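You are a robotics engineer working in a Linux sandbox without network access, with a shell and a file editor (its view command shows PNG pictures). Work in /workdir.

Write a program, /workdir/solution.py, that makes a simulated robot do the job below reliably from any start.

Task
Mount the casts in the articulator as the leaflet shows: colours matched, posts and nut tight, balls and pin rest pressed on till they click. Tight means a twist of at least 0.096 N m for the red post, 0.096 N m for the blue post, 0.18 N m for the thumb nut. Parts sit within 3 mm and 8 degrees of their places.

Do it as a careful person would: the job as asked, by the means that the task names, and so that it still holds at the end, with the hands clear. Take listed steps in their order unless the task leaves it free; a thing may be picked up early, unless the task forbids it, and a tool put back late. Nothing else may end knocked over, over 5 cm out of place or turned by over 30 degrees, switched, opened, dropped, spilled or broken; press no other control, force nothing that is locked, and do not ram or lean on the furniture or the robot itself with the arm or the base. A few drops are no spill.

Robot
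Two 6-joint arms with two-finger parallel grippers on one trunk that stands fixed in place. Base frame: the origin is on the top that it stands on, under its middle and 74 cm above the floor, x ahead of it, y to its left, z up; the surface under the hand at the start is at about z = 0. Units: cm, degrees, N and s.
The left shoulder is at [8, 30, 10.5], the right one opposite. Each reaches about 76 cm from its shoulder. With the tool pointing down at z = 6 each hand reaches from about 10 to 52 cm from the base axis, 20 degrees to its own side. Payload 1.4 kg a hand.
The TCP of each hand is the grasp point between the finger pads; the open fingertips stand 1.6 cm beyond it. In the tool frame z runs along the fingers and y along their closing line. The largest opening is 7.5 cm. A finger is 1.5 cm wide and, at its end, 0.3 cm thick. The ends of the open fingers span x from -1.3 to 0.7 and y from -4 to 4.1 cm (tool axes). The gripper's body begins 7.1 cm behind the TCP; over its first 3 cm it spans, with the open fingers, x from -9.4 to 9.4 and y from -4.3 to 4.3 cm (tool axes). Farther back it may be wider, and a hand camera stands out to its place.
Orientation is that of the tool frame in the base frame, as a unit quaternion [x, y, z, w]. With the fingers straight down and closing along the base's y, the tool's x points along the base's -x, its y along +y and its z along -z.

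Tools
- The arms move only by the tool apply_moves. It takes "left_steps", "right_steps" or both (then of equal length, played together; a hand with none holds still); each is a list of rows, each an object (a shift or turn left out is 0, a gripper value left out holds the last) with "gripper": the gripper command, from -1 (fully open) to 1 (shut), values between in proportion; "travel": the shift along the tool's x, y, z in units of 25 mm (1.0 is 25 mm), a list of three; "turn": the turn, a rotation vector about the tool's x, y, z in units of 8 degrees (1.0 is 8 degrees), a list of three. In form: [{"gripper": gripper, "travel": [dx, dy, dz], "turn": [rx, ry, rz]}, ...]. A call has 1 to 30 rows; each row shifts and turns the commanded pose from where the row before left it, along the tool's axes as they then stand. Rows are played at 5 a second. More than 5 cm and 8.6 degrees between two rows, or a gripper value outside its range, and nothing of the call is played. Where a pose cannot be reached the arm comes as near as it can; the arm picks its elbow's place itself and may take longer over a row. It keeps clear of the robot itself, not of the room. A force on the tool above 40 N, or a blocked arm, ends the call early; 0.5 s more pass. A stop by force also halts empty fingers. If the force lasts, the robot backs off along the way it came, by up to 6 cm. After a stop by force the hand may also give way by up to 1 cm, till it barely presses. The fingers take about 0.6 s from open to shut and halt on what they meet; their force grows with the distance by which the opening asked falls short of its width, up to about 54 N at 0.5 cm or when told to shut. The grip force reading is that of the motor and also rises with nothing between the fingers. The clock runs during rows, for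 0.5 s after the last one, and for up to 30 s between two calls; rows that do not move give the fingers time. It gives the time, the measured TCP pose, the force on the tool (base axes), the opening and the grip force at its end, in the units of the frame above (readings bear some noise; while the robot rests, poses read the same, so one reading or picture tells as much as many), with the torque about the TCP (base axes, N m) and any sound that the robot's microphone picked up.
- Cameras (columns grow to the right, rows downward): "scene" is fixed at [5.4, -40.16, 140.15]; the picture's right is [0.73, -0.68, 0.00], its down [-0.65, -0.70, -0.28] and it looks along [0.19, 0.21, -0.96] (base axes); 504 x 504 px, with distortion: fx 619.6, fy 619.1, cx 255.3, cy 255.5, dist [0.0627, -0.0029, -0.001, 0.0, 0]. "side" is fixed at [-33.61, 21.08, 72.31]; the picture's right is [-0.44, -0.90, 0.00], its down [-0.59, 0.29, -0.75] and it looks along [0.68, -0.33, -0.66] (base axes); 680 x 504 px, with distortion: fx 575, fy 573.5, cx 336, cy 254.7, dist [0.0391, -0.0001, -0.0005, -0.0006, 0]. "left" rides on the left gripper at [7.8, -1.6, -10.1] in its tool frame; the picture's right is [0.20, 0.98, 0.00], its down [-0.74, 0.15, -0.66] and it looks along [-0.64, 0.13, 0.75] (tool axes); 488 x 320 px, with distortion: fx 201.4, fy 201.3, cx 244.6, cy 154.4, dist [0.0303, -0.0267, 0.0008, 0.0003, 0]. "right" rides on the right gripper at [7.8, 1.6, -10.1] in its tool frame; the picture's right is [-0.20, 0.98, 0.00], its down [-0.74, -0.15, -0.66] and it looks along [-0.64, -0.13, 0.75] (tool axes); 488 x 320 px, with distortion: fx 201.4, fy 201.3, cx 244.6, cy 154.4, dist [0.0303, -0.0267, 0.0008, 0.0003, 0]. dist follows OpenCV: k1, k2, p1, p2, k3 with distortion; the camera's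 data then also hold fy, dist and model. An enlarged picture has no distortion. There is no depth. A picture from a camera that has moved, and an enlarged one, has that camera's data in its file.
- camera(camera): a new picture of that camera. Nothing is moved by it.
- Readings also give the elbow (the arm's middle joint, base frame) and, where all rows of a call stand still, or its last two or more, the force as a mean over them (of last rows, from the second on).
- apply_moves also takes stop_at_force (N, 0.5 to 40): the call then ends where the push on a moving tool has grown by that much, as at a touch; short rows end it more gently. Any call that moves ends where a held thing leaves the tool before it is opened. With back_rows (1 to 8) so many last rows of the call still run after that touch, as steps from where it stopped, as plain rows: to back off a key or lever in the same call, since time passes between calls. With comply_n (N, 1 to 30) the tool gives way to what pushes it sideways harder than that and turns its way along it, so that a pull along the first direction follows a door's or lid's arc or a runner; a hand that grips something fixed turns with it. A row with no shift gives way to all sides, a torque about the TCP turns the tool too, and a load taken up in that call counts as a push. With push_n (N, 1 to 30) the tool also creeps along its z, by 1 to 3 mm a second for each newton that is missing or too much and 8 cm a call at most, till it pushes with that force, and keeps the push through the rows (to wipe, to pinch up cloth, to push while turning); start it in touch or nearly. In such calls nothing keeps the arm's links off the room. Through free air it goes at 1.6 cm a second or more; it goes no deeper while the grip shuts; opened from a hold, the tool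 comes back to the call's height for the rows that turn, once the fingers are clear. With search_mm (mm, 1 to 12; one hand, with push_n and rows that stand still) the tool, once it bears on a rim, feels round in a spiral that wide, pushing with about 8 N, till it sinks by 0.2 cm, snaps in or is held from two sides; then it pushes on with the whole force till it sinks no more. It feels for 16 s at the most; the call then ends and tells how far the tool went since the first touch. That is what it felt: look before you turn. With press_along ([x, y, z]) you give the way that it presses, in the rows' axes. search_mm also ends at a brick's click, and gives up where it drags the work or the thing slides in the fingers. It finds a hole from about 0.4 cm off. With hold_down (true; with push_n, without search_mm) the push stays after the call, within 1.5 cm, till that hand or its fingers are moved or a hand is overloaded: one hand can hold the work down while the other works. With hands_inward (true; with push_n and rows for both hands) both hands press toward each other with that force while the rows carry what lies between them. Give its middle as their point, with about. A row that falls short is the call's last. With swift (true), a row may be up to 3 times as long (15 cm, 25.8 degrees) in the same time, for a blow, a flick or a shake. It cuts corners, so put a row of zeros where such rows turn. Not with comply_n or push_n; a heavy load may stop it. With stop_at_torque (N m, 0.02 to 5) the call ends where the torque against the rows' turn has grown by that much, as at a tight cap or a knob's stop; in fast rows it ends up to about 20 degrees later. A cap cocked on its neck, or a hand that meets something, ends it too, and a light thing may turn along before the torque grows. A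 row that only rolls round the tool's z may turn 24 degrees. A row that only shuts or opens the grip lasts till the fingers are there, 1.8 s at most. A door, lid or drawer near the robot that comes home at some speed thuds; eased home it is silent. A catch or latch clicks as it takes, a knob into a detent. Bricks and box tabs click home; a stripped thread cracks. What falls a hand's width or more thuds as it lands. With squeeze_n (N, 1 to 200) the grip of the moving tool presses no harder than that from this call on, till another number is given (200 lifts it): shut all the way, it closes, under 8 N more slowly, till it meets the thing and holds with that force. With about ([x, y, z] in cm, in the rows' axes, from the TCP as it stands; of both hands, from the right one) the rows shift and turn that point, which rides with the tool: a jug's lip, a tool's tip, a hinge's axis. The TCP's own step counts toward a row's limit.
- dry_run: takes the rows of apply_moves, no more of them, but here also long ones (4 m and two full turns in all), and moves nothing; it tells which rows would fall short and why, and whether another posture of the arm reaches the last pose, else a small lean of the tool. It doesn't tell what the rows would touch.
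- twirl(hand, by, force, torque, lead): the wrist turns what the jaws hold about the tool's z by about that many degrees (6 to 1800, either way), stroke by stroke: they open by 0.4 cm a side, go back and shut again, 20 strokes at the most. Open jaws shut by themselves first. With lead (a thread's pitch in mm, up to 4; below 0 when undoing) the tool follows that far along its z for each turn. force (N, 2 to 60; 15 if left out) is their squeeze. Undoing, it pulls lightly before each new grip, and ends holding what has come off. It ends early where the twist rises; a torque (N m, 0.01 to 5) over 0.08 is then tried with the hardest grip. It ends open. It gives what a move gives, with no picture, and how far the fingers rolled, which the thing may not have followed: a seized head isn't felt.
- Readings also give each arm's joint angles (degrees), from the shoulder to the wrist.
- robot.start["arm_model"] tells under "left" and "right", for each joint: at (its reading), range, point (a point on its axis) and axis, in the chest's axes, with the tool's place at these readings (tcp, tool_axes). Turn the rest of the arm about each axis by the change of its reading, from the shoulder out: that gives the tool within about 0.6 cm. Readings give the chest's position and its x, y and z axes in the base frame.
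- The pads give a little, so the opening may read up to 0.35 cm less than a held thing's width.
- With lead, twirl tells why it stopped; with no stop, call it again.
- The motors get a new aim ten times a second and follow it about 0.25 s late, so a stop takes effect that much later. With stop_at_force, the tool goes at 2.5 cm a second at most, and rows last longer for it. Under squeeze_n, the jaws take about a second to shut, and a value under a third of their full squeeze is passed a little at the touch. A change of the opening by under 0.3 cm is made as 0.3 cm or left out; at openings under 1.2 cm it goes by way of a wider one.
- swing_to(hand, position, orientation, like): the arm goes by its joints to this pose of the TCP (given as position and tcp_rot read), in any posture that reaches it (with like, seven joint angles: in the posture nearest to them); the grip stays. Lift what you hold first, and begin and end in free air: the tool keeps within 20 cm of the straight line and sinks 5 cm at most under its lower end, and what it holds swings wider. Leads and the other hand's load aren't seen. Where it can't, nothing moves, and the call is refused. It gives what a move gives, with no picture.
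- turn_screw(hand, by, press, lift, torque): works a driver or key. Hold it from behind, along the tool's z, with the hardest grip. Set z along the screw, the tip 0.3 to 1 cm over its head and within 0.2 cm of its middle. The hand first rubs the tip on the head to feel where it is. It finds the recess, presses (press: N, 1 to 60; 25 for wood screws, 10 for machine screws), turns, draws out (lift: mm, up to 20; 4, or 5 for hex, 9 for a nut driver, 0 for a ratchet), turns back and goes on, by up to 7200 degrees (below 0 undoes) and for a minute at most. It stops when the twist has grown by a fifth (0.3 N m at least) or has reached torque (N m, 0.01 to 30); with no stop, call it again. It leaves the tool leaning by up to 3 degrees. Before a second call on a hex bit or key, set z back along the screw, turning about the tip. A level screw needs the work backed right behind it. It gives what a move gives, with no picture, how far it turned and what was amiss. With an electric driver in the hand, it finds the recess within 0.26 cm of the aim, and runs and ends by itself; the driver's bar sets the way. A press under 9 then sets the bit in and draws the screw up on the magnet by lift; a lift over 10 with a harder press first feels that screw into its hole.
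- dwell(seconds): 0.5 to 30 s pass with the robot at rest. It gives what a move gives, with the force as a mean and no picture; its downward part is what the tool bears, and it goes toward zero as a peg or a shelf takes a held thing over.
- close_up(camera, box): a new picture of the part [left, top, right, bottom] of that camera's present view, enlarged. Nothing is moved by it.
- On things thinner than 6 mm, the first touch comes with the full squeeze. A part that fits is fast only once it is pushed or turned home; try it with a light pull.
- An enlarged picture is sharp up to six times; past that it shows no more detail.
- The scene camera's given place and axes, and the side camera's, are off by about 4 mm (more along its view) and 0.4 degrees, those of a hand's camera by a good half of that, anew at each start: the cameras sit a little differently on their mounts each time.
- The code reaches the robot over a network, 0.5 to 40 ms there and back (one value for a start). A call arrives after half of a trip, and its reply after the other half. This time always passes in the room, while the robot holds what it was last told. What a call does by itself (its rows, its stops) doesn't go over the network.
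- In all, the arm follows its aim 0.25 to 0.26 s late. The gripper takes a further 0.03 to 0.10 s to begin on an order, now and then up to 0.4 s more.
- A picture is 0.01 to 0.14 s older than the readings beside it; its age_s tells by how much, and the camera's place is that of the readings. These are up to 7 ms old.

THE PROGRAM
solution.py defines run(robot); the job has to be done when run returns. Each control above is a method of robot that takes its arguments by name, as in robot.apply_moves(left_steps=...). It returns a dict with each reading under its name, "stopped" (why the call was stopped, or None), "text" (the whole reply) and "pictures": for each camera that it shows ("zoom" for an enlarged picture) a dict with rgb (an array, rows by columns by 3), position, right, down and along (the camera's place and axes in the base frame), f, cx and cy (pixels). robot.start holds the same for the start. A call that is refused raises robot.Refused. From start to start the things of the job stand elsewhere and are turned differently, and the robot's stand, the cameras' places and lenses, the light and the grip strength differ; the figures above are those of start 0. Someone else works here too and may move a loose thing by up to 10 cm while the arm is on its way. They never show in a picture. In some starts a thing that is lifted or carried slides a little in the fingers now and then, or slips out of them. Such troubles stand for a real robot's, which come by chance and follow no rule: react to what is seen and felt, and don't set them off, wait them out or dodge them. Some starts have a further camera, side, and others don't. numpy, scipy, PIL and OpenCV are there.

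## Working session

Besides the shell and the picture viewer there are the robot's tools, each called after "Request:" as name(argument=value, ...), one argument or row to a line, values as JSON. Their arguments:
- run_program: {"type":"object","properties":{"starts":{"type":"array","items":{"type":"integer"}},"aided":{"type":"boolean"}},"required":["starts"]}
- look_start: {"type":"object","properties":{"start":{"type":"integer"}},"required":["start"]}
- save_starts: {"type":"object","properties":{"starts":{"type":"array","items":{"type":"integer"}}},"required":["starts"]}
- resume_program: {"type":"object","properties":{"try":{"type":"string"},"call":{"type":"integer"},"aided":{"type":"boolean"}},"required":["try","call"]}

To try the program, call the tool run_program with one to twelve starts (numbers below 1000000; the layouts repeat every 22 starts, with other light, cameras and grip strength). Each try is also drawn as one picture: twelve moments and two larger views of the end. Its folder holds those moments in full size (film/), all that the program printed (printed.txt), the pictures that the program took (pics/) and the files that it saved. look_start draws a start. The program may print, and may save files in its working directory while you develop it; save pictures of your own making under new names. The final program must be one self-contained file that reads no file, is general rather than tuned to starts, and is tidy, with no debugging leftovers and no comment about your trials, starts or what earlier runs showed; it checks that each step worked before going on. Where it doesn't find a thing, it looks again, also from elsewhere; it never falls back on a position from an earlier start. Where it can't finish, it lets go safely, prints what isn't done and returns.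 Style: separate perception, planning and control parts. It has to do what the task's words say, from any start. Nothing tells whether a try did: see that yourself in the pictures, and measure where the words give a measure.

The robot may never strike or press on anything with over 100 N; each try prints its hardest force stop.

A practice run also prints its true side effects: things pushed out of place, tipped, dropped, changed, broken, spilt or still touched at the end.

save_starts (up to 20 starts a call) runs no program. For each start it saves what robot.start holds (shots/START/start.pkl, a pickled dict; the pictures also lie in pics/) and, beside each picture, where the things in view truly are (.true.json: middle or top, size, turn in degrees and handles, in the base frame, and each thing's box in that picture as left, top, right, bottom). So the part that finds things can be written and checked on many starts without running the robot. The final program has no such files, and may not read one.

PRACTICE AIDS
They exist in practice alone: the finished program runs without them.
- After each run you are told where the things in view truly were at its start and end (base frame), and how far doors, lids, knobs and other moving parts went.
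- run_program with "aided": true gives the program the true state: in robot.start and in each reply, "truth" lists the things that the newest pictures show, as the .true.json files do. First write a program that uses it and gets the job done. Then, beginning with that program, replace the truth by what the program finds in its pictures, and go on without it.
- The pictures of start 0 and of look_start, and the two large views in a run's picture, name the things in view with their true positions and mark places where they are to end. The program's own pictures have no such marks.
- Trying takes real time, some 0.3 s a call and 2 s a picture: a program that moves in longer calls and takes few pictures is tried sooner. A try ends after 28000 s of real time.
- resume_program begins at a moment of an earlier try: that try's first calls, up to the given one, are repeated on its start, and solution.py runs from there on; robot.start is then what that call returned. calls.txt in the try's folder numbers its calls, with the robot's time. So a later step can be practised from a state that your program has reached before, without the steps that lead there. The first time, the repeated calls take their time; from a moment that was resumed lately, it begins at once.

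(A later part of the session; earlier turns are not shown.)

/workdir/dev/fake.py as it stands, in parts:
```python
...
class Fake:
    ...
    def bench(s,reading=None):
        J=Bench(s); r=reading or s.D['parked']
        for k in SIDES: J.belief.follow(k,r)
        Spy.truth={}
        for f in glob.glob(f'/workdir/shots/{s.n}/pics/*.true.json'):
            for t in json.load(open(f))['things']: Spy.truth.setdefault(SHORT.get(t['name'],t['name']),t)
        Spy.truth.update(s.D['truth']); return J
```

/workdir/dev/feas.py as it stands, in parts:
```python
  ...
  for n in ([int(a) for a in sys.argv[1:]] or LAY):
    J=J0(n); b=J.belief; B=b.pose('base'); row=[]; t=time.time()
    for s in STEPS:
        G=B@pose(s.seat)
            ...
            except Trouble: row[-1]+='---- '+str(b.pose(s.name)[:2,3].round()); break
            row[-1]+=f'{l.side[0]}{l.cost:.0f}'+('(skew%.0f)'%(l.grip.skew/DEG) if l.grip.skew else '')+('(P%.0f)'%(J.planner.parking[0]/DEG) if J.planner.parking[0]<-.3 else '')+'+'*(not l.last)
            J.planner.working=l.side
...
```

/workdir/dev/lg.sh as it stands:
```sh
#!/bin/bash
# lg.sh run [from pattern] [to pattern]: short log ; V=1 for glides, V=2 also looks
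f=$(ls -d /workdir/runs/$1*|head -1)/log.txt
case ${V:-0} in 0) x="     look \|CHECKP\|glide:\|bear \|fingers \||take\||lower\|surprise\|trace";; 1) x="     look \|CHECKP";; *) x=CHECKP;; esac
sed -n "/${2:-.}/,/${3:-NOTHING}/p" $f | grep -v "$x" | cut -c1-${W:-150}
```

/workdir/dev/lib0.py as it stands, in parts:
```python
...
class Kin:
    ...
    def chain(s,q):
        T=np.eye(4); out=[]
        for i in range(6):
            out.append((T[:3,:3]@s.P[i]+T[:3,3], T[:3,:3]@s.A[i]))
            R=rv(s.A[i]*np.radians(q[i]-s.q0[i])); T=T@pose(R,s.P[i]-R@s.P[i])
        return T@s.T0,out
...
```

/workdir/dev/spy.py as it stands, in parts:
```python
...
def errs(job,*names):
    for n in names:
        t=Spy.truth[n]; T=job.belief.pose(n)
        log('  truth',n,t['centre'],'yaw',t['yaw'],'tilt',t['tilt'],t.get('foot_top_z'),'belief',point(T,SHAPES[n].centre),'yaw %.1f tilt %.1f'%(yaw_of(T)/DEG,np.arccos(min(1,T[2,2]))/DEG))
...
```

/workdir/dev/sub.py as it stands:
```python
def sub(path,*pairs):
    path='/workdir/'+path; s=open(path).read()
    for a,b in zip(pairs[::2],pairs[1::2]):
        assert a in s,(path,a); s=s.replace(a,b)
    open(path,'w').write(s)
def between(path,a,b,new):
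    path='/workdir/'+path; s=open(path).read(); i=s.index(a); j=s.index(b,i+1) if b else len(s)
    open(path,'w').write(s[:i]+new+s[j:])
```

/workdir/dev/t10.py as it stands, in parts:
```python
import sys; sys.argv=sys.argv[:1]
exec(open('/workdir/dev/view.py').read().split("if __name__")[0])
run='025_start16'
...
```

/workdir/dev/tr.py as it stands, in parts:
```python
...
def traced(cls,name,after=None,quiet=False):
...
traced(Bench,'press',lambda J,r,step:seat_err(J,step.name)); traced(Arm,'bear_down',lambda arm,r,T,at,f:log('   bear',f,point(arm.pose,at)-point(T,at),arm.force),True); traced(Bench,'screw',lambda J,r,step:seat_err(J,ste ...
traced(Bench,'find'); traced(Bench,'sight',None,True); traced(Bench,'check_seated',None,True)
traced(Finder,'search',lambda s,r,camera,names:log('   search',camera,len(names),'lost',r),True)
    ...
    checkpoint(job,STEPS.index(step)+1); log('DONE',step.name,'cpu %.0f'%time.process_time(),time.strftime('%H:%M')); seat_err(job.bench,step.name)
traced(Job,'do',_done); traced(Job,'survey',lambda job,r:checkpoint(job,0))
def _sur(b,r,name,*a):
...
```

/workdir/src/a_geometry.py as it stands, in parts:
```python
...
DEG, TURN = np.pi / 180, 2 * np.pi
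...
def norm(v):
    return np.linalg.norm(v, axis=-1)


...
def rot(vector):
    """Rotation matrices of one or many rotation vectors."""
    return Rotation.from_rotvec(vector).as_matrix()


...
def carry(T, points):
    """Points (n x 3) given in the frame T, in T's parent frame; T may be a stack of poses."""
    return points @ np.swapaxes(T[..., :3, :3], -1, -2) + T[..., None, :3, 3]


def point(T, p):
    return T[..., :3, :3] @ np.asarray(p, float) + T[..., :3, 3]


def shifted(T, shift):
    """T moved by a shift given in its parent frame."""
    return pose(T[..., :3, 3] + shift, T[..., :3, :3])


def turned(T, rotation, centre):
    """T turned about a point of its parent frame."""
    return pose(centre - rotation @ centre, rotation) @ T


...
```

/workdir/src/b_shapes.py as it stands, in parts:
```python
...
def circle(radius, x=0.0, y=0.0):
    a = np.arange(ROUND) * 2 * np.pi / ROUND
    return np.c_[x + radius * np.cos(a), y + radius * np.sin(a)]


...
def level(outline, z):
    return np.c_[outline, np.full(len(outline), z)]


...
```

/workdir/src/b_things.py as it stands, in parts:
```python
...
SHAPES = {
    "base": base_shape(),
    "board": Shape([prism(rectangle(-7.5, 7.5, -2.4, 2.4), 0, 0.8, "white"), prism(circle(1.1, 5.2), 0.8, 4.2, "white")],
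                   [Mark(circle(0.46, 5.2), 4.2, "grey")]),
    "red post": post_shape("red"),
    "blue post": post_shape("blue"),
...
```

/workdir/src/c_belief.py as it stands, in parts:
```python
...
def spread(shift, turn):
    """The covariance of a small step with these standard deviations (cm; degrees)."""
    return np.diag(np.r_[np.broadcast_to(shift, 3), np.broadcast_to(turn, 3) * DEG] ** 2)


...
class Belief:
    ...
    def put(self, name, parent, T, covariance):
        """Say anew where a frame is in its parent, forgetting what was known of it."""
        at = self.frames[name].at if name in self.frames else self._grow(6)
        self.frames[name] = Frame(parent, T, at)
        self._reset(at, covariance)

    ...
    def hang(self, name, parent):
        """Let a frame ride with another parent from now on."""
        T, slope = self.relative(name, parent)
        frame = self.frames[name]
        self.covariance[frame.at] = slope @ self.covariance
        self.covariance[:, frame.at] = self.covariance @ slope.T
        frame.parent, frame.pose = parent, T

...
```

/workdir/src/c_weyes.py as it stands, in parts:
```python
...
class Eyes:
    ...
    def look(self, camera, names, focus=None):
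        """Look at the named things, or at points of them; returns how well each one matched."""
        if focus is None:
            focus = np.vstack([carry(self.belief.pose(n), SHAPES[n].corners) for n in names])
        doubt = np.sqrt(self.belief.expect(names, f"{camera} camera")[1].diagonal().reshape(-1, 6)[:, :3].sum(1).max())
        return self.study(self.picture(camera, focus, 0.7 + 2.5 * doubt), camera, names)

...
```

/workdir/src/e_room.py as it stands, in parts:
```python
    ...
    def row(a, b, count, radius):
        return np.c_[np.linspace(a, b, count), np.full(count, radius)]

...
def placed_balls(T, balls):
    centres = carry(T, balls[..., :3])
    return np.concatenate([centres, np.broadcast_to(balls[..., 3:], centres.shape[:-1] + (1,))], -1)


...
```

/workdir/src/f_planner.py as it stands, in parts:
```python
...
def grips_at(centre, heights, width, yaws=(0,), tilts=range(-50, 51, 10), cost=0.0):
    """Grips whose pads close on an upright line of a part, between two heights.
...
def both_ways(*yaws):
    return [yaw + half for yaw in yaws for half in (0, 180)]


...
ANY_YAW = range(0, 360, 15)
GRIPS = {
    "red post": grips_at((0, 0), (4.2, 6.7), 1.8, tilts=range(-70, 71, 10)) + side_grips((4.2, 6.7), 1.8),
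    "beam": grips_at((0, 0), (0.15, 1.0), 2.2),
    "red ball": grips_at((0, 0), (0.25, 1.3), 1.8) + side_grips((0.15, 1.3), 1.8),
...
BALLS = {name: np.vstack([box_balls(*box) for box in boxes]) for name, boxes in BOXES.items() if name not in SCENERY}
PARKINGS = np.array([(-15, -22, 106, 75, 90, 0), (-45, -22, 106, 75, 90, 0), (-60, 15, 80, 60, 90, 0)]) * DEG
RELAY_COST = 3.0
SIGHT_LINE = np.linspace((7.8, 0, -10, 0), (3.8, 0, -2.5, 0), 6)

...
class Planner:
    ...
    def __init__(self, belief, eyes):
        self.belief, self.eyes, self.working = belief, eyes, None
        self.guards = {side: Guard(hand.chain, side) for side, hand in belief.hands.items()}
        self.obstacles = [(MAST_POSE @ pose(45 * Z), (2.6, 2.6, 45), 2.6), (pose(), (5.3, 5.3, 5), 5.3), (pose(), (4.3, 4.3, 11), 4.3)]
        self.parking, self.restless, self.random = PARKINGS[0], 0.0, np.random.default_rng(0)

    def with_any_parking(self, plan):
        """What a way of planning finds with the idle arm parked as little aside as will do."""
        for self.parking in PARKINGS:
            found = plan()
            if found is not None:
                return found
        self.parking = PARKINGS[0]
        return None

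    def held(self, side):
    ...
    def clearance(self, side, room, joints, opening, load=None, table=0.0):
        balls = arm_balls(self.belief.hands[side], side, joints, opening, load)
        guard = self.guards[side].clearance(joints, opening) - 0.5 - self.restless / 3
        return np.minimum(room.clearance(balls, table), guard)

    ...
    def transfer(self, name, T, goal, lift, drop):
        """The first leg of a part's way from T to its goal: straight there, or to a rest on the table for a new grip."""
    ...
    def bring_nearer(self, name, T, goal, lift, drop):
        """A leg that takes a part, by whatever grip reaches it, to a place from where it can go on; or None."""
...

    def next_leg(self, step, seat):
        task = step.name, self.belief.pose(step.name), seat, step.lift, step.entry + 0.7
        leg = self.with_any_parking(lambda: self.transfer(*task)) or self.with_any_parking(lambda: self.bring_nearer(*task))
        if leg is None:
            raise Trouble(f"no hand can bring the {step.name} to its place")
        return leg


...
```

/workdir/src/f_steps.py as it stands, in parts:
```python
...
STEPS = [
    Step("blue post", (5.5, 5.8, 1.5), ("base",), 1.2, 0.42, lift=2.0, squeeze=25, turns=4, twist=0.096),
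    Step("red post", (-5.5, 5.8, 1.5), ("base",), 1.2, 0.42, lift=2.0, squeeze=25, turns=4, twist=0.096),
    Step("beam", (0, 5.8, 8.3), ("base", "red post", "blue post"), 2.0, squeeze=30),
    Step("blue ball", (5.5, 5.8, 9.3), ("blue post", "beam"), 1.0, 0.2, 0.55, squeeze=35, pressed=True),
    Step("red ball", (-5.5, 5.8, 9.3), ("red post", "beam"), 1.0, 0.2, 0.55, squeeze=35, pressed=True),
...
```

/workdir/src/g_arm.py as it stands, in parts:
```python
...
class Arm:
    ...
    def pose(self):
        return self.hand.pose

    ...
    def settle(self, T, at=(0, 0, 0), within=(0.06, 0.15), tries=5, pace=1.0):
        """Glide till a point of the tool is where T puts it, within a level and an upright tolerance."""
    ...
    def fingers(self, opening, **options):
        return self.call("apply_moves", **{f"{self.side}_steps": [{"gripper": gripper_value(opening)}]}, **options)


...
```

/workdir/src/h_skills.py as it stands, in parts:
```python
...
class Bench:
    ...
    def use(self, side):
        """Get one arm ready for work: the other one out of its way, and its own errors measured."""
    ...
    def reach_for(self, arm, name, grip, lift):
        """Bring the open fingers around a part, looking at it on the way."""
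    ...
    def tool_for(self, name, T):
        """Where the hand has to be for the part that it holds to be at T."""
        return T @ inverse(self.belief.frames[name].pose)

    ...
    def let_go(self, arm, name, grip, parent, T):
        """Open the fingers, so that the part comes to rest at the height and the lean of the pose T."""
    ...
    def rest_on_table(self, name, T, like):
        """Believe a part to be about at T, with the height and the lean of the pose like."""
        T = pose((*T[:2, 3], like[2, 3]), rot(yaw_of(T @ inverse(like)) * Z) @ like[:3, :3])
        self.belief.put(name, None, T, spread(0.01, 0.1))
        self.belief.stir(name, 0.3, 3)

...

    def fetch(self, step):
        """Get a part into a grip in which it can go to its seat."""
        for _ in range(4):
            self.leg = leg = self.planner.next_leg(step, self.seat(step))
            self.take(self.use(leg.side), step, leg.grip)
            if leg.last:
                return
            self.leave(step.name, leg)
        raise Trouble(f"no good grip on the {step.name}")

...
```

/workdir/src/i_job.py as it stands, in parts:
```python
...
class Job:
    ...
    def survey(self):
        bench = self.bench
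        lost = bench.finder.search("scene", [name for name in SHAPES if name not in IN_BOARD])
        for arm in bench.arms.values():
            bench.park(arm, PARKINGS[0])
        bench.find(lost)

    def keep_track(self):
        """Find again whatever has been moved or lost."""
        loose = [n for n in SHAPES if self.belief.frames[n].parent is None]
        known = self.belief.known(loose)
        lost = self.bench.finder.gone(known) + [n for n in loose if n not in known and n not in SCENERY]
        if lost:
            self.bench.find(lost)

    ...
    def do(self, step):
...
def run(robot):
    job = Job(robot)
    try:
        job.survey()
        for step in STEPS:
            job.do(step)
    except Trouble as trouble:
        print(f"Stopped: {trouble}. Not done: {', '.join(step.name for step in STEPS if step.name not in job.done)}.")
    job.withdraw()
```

```bash
cd /workdir && python3 - <<'EOF'
import sys; sys.path.insert(0,'/workdir/dev')
from sub import *
sub('src/f_planner.py',
'''        self.parking, self.restless, self.random = PARKINGS[0], 0.0, np.random.default_rng(0)

    def with_any_parking(self, plan):
        """What a way of planning finds with the idle arm parked as little aside as will do."""
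        for self.parking in PARKINGS:
            found = plan()
            if found is not None:
                return found
        self.parking = PARKINGS[0]
        return None
''','''        self.caution, self.parking = CAUTIONS[0], PARKINGS[0]
        self.restless, self.random = 0.0, np.random.default_rng(0)

    def somehow(self, *plans):
        """What one of these ways of planning finds, as cautiously and with the idle arm as little aside as will do."""
        for self.caution, plan, self.parking in itertools.product(CAUTIONS, plans, PARKINGS):
            found = plan()
            if found is not None:
                return found
        self.caution, self.parking = CAUTIONS[0], PARKINGS[0]
        return None
''',"RELAY_COST = 3.0\n","CAUTIONS = 0.6, 0.1, -0.4\nRELAY_COST = 3.0\n","- 0.5 - self.restless / 3","- self.caution - self.restless / 3",
"self.with_any_parking(lambda: self.transfer(*task)) or self.with_any_parking(lambda: self.bring_nearer(*task))","self.somehow(lambda: self.transfer(*task), lambda: self.bring_nearer(*task))",
'''GRIPS = {
''','''GRIPS = {
    "base": grips_at((0, 0.5), (0.5, 1.5), 6.4, both_ways(90)) + grips_at((0, -4), (0.5, 1.5), 6.4, both_ways(90), cost=0.5),
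''',
"    def next_leg(self, step, seat):",'''    def room_for_posts(self):
        """Where a stud is too near an arm's foot to screw a post on: a leg that slides the base a little. Else None."""
        T, feet = self.belief.pose("base"), np.array([hand.chain.foot for hand in self.belief.hands.values()])

        def room_at(B):
            return norm(carry(B, np.array([step.seat for step in STEPS[:2]]))[:, None] - feet).min()

        if room_at(T) > 12.5:
            return None
        middle, room = point(T, SHAPES["base"].centre), self.room("left", {"base": None}, True)
        goals = [shifted(turned(T, rot(yaw * DEG * Z), middle), shift)
                 for shift in level(np.vstack([circle(3.4)[::2], circle(2)[::5]]), 0) for yaw in range(-18, 19, 6)]
        for goal in sorted(goals, key=room_at, reverse=True)[:40]:
            if room.clearance(placed_balls(between(T, goal, (0.5, 1)), BALLS["base"]), np.inf).min() > 0.8:
                leg = self.somehow(lambda: self.transfer("base", T, goal, 1.5, 1.5))
                if leg and leg.last:
                    return leg
        return None

    def next_leg(self, step, seat):''')
sub('src/h_skills.py',"with_any_parking","somehow","    def fetch(self, step):",'''    def slide_base(self, leg):
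        arm = self.use(leg.side)
        self.reach_for(arm, "base", leg.grip, 1.5)
        arm.fingers(0, squeeze_n=40)
        self.belief.hang("base", arm.side)
        try:
            arm.settle(self.tool_for("base", shifted(leg.goal, 0.1 * Z)), within=(0.4, 0.4), tries=2, pace=0.5)
        finally:
            self.let_go(arm, "base", leg.grip, None, leg.goal)
            self.rest_on_table("base", self.belief.pose("base"), leg.goal)
            self.eyes.look(arm.side, ["base"])

    def fetch(self, step):''')
sub('src/i_job.py',"    def keep_track(self):",'''    def make_room(self):
        leg = self.bench.planner.room_for_posts()
        if leg:
            with contextlib.suppress(Trouble):
                self.bench.slide_base(leg)

    def keep_track(self):''',"        job.survey()\n","        job.survey()\n        job.make_room()\n")
sub('dev/feas.py',"with_any_parking","somehow","B=b.pose('base'); row=[]; t=time.time()\n","row=[]; t=time.time(); l=J.planner.room_for_posts()\n    if l: row.append(f'SLIDE {l.side[0]}{l.cost:.0f}'); b.put('base',None,l.goal,spread(.1,1))\n    B=b.pose('base')\n","+'+'*(not l.last)","+'!'*CAUTIONS.index(J.planner.caution)+'+'*(not l.last)")
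sub('dev/tr.py',"traced(Bench,'find');","traced(Bench,'slide_base',lambda J,r,leg:errs(J,'base')); traced(Bench,'find');","traced(Job,'survey',","traced(Job,'make_room',")
EOF
cd dev; python3 feas.py 0 9 11 18 20| cut -c1-230; cd ..; V=0 dev/lg.sh 031_start2 '^\[429' 'TROUBLE in lower' | grep -v "> apply" | cut -c1-150 | head -24; V=0 dev/lg.sh 031_start3 'do blue ball' 'DONE blue ball' | cut -c1-150 | awk 'NR<12 || NR>28'
```

```text
0 [ 28. -14.] 133 bp:r2/r198 rp:r2/r198 b:r2 bb:r2(skew10)(P-60)!+l5 rb:r5 gp:r4 pr:r3 lc:r6 wb:r5 uc:r3 op:r3 ua:l2+r3 ip:r4 tn:r4/r198 5s
9 [26. 24.] 158 SLIDE l2 bp:l2/l198 rp:l2/l198 b:l2 bb:l2+r5 rb:r2+r5 gp:r2+l4 pr:l4 lc:l5 wb:l5 uc:l3 op:l4 ua:l3+l5 ip:l4 tn:l3/l198 7s
11 [35. 14.] 76 bp:l2/l198 rp:l2/l198 b:l2 bb:l5 rb:r5 gp:l4 pr:l3 lc:l2+l4 wb:l4 uc:l3 op:l3 ua:l3+l3 ip:l4 tn:r5!/l198 6s
18 [ 22. -22.] 124 SLIDE r3 bp:r2/r198 rp:r2/r198 b:r3 bb:l5 rb:r2(P-45)+l5(P-45) gp:r4 pr:l4 lc:r3+r5 wb:r4 uc:r5+r3 op:r3 ua:l2+r4 ip:r4 tn:r3/r198 9s
20 [34.  9.] -59 bp:l3/l198 rp:l2/l198 b:l3 bb:l3+l5 rb:l6 gp:l5 pr:l3 lc:l2+l5 wb:r1(skew-10)+r5 uc:l3 op:l4 ua:l5 ip:l4 tn:r3/l192 8s
[429 597s]    plan leg(right grip(tilt -10) [35.8   7.63  1.5 ] c4.6 last) -14.999999999999998
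[445 614s]   truth green plate [8.9, -10.5, 0.8] yaw -39.0 tilt 0 [0.0, 1.6] belief [  9.27 -10.59   0.79] yaw -39.5 tilt 0.1
[448 616s]    in hand [ 0.05  0.1   0.   -0.46 -0.13 -0.62]
[449 619s]     > swing_to {'stops so far': '1, the hardest at 40 N'}
[470 641s]    = green plate: true xy [-1.   -0.26] z [1.7, 4.2] yaw 2 tilt 7 | belief [-0.99 -0.24  0.53] yaw 0.2 tilt 2.2
[472 643s]    sank to 0.48 [0. 0. 0.] 1.8 7
[490 655s]    = green plate: true xy [0.12 0.06] z [1.7, 4.4] yaw 1 tilt 8 | belief [0.09 0.02 0.78] yaw 0.1 tilt 0.3
[492 657s]    sank to 0.40 [-0.  0.  0.] 1.4 8
[506 666s]    = green plate: true xy [-0.09 -0.02] z [1.7, 4.3] yaw 1 tilt 8 | belief [-0.07 -0.11  0.79] yaw 0.1 tilt 0.1
[508 668s]    sank to 0.57 [-0.01  0.14  0.  ] 1.5 8
[518 675s]    = green plate: true xy [0.18 0.13] z [2.0, 4.7] yaw 2 tilt 8 | belief [0.04 0.08 1.08] yaw 0.3 tilt 0.3
[520 678s]    sank to 0.57 [ 0.01 -0.14  0.  ] 1.6 7
[528 683s]    = green plate: true xy [ 0.19 -0.01] z [1.7, 4.3] yaw 1 tilt 7 | belief [ 0.11 -0.09  0.8 ] yaw -0.5 tilt 0.1
[530 685s]    sank to 0.59 [-0.14 -0.01  0.  ] 1.6 7
[536 689s]    = green plate: true xy [-0.02  0.06] z [1.9, 4.5] yaw 2 tilt 7 | belief [-0.04  0.06  0.94] yaw 0.1 tilt 0.1
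[538 691s]    sank to 0.62 [ 0.14  0.01 -0.  ] 1.7 7
[544 694s]    = green plate: true xy [-0.16 -0.09] z [1.7, 4.3] yaw 1 tilt 8 | belief [-0.14 -0.16  0.74] yaw -0.0 tilt 0.4
[548 698s]    sank to 0.29 [-0.02  0.28  0.  ] 1.4 7
[562 708s]    = green plate: true xy [ 0.19 -0.01] z [2.1, 4.5] yaw 1 tilt 6 | belief [0.17 0.14 0.95] yaw -0.2 tilt 0.1
[564 710s]    sank to 0.71 [ 0.02 -0.28  0.  ] 1.9 6
[582 724s]    = green plate: true xy [ 0.05 -0.15] z [2.1, 4.5] yaw 1 tilt 6 | belief [-0.07 -0.24  1.08] yaw -0.5 tilt 0.3
[586 727s]    sank to 0.35 [-0.15  0.13  0.  ] 1.5 6
[604 740s]    = green plate: true xy [-0.02  0.06] z [2.1, 4.5] yaw 2 tilt 6 | belief [-0.08  0.13  0.94] yaw 0.3 tilt 0.3
[606 742s]    sank to 0.58 [ 0.15 -0.13  0.  ] 1.7 6
[266 412s] do blue ball
[267 412s]    plan leg(left grip(tilt 45) [46.48 16.79  9.3 ] c5.3 last) -14.999999999999998
[279 424s]   truth blue ball [67.1, 37.0, 0.9] yaw -137.0 tilt 90 [0.0, 1.8] belief [67.44 37.78  0.89] yaw -136.2 tilt 90.0
[282 427s]    in hand [-0.12 -0.02 -0.04 -0.04  0.2  -0.08]
[295 439s]    = blue ball: true xy [ 0.22 -0.1 ] z [10.4, 13.0] yaw -123 tilt 0 | belief [ 0.08 -0.06  1.28] yaw 57.8 tilt 0.3
[297 441s]    sank to 0.98 [0. 0. 0.] 10.2 0
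[302 443s]    = blue ball: true xy [ 0.1  -0.03] z [10.5, 13.0] yaw -123 tilt 0 | belief [-0.01 -0.03  1.29] yaw 58.0 tilt 0.3
[304 445s]    sank to 1.07 [0. 0. 0.] 10.3 1
[314 451s]    = blue ball: true xy [0.27 0.12] z [10.6, 13.2] yaw -123 tilt 1 | belief [0.13 0.1  1.35] yaw 57.9 tilt 0.2
[316 453s]    sank to 1.04 [0.13 0.05 0.  ] 10.3 2
[324 457s]    = blue ball: true xy [ 0.   -0.05] z [10.5, 13.1] yaw -123 tilt 1 | belief [-0.08 -0.04  1.31] yaw 58.0 tilt 0.1
[407 511s] |||TROUBLE in lower : the blue ball does not go on @ ['lower']
[407 511s] |recover blue ball the blue ball does not go on
[408 512s]    astray 0.06 1.66 0.7
[417 517s]    = blue ball: true xy [0.17 0.09] z [10.6, 13.3] yaw -122 tilt 2 | belief [0.07 0.06 1.46] yaw 58.1 tilt 0.4
[419 519s]    sank to 0.94 [0. 0. 0.] 10.2 2
[429 525s]    = blue ball: true xy [ 0.2 -0. ] z [10.4, 13.1] yaw -122 tilt 2 | belief [ 0.09 -0.    1.27] yaw 58.1 tilt 0.2
[431 527s]    sank to 0.99 [0. 0. 0.] 10.2 2
[434 528s]    = blue ball: true xy [ 0.2 -0. ] z [10.5, 13.1] yaw -122 tilt 2 | belief [0.11 0.06 1.33] yaw 58.0 tilt 0.4
[436 529s]    sank to 1.10 [0.14 0.02 0.  ] 10.3 2
[441 532s]    = blue ball: true xy [ 0.02 -0.15] z [10.6, 13.2] yaw -123 tilt 2 | belief [-0.08 -0.08  1.39] yaw 57.7 tilt 0.1
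[445 535s]    sank to 0.26 [-0.14 -0.02  0.  ] 9.5 1
[445 535s]    = blue ball: true xy [ 0.   -0.05] z [9.5, 12.1] yaw -122 tilt 1 | belief [-0.03  0.    0.26] yaw 58.0 tilt 0.6
[448 538s]    astray 0.03 0.11 1.1
[448 538s] ||press blue ball
[459 550s]     > apply_moves {'heard': 'snap'}
[460 551s]    = blue ball: true xy [ 0.1  -0.03] z [9.3, 11.9] yaw -121 tilt 0 | belief [0.01 0.   0.01] yaw 58.4 tilt 0.3
[460 551s] DONE blue ball cpu 86 17:34
```

```bash
cd /workdir && V=2 dev/lg.sh 031_start2 '^\[432' '^\[472' | grep -v "stops so far': '1, the hardest at 40 N'}" | cut -c1-170 | head -40; python3 dev/view.py 031_start2 432,434,448,451,455,470 3
```

```text
[432 605s]     look r green plate m0.82 l42 d0.33
[433 606s]     > apply_moves {'stopped': 'stopped in row 2 (right hand): the force on the tool passed its limit at 40 N (the readings are from after t
[434 606s]      surprise green plate as right sees it 47
[434 606s]      surprise green plate as right sees it 20
[434 606s]     look r green plate m0.82 l38 d0.34
[440 610s]     look r green plate m0.79 l37 d0.15
[445 614s]   truth green plate [8.9, -10.5, 0.8] yaw -39.0 tilt 0 [0.0, 1.6] belief [  9.27 -10.59   0.79] yaw -39.5 tilt 0.1
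[446 616s]    fingers 5.53 16.2 {'squeeze_n': 20.0}
[448 616s]     look r green plate m0.72 l34 d0.18
[448 616s]    in hand [ 0.05  0.1   0.   -0.46 -0.13 -0.62]
[448 616s] ||lower right green plate .
[451 622s]     look r base m0.46 l123 d0.25 | green plate m0.69 l47 d0.04
[453 624s]      surprise green plate as right sees it 83
[453 624s]      surprise green plate as right sees it 41
[453 624s]      surprise green plate as right sees it 25
[453 624s]     look r base m0.50 l108 d0.09 | green plate m0.69 l44 d0.05
[457 628s]      surprise green plate as right sees it 109
[457 628s]     look r base m0.49 l34 d0.05 | green plate m0.46 l30 d0.04
[458 628s]     look s base m0.56 l72 d0.19 | green plate m0.00 l0 d0.16
[462 635s]     look r base m0.18 l31 d0.42 | green plate m0.23 l31 d0.43
[466 638s]     look r base m0.15 l29 d0.19 | green plate m0.28 l26 d0.68
[470 641s]      surprise base as right sees it 146
[470 641s]      surprise blue post as right sees it 95
[470 641s]     look r base m0.48 l8 d1.02 | green plate m0.13 l26 d1.19
[470 641s]    = green plate: true xy [-1.   -0.26] z [1.7, 4.2] yaw 2 tilt 7 | belief [-0.99 -0.24  0.53] yaw 0.2 tilt 2.2
[471 643s]    glide: miss [0.53 0.81 0.43] F [-6.3 -5.7  2.7] (1.8, 7)
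[472 643s]      surprise base as right sees it 196
```

View /workdir/pics/m1.png

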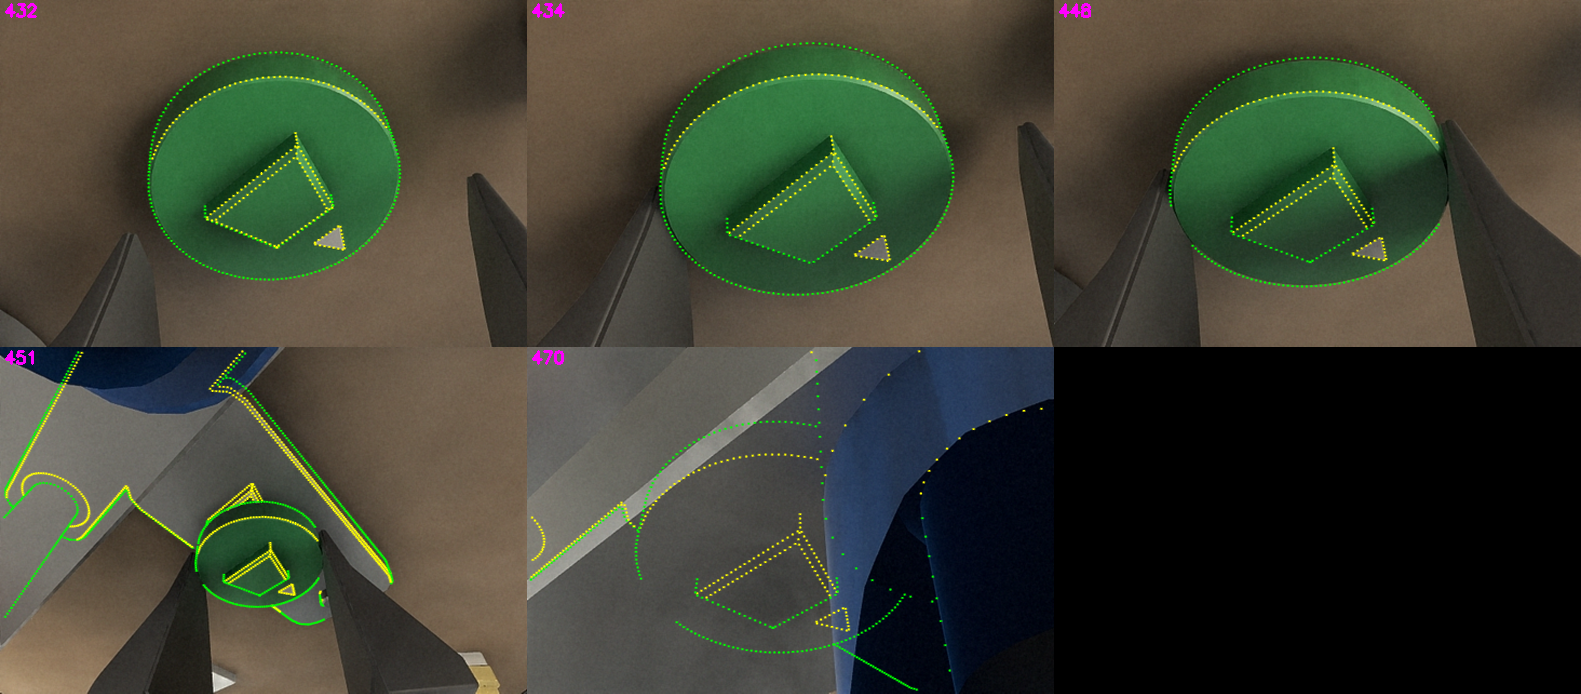

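```bash
cd /workdir; wc -l src/*.py; ls runs | tail -20; df -h . | tail -1
```

```text
   118 src/a_geometry.py
   198 src/b_shapes.py
    97 src/b_things.py
   210 src/c_belief.py
   208 src/c_vision.py
   141 src/c_weyes.py
   281 src/c_xfinder.py
    92 src/d_kinematics.py
   165 src/e_room.py
   412 src/f_planner.py
    45 src/f_steps.py
   168 src/g_arm.py
   402 src/h_skills.py
   126 src/i_job.py
  2663 total
026_start16
027_start16
028_start0
028_start1
028_start12
028_start15
028_start20
028_start4
028_start5
028_start50
029_start50
030_start50
031_start16
031_start2
031_start3
031_start9
032_start0
033_start0
033_start9
034_start3
/dev/vda        252G  5.4G   76G   7% /
```

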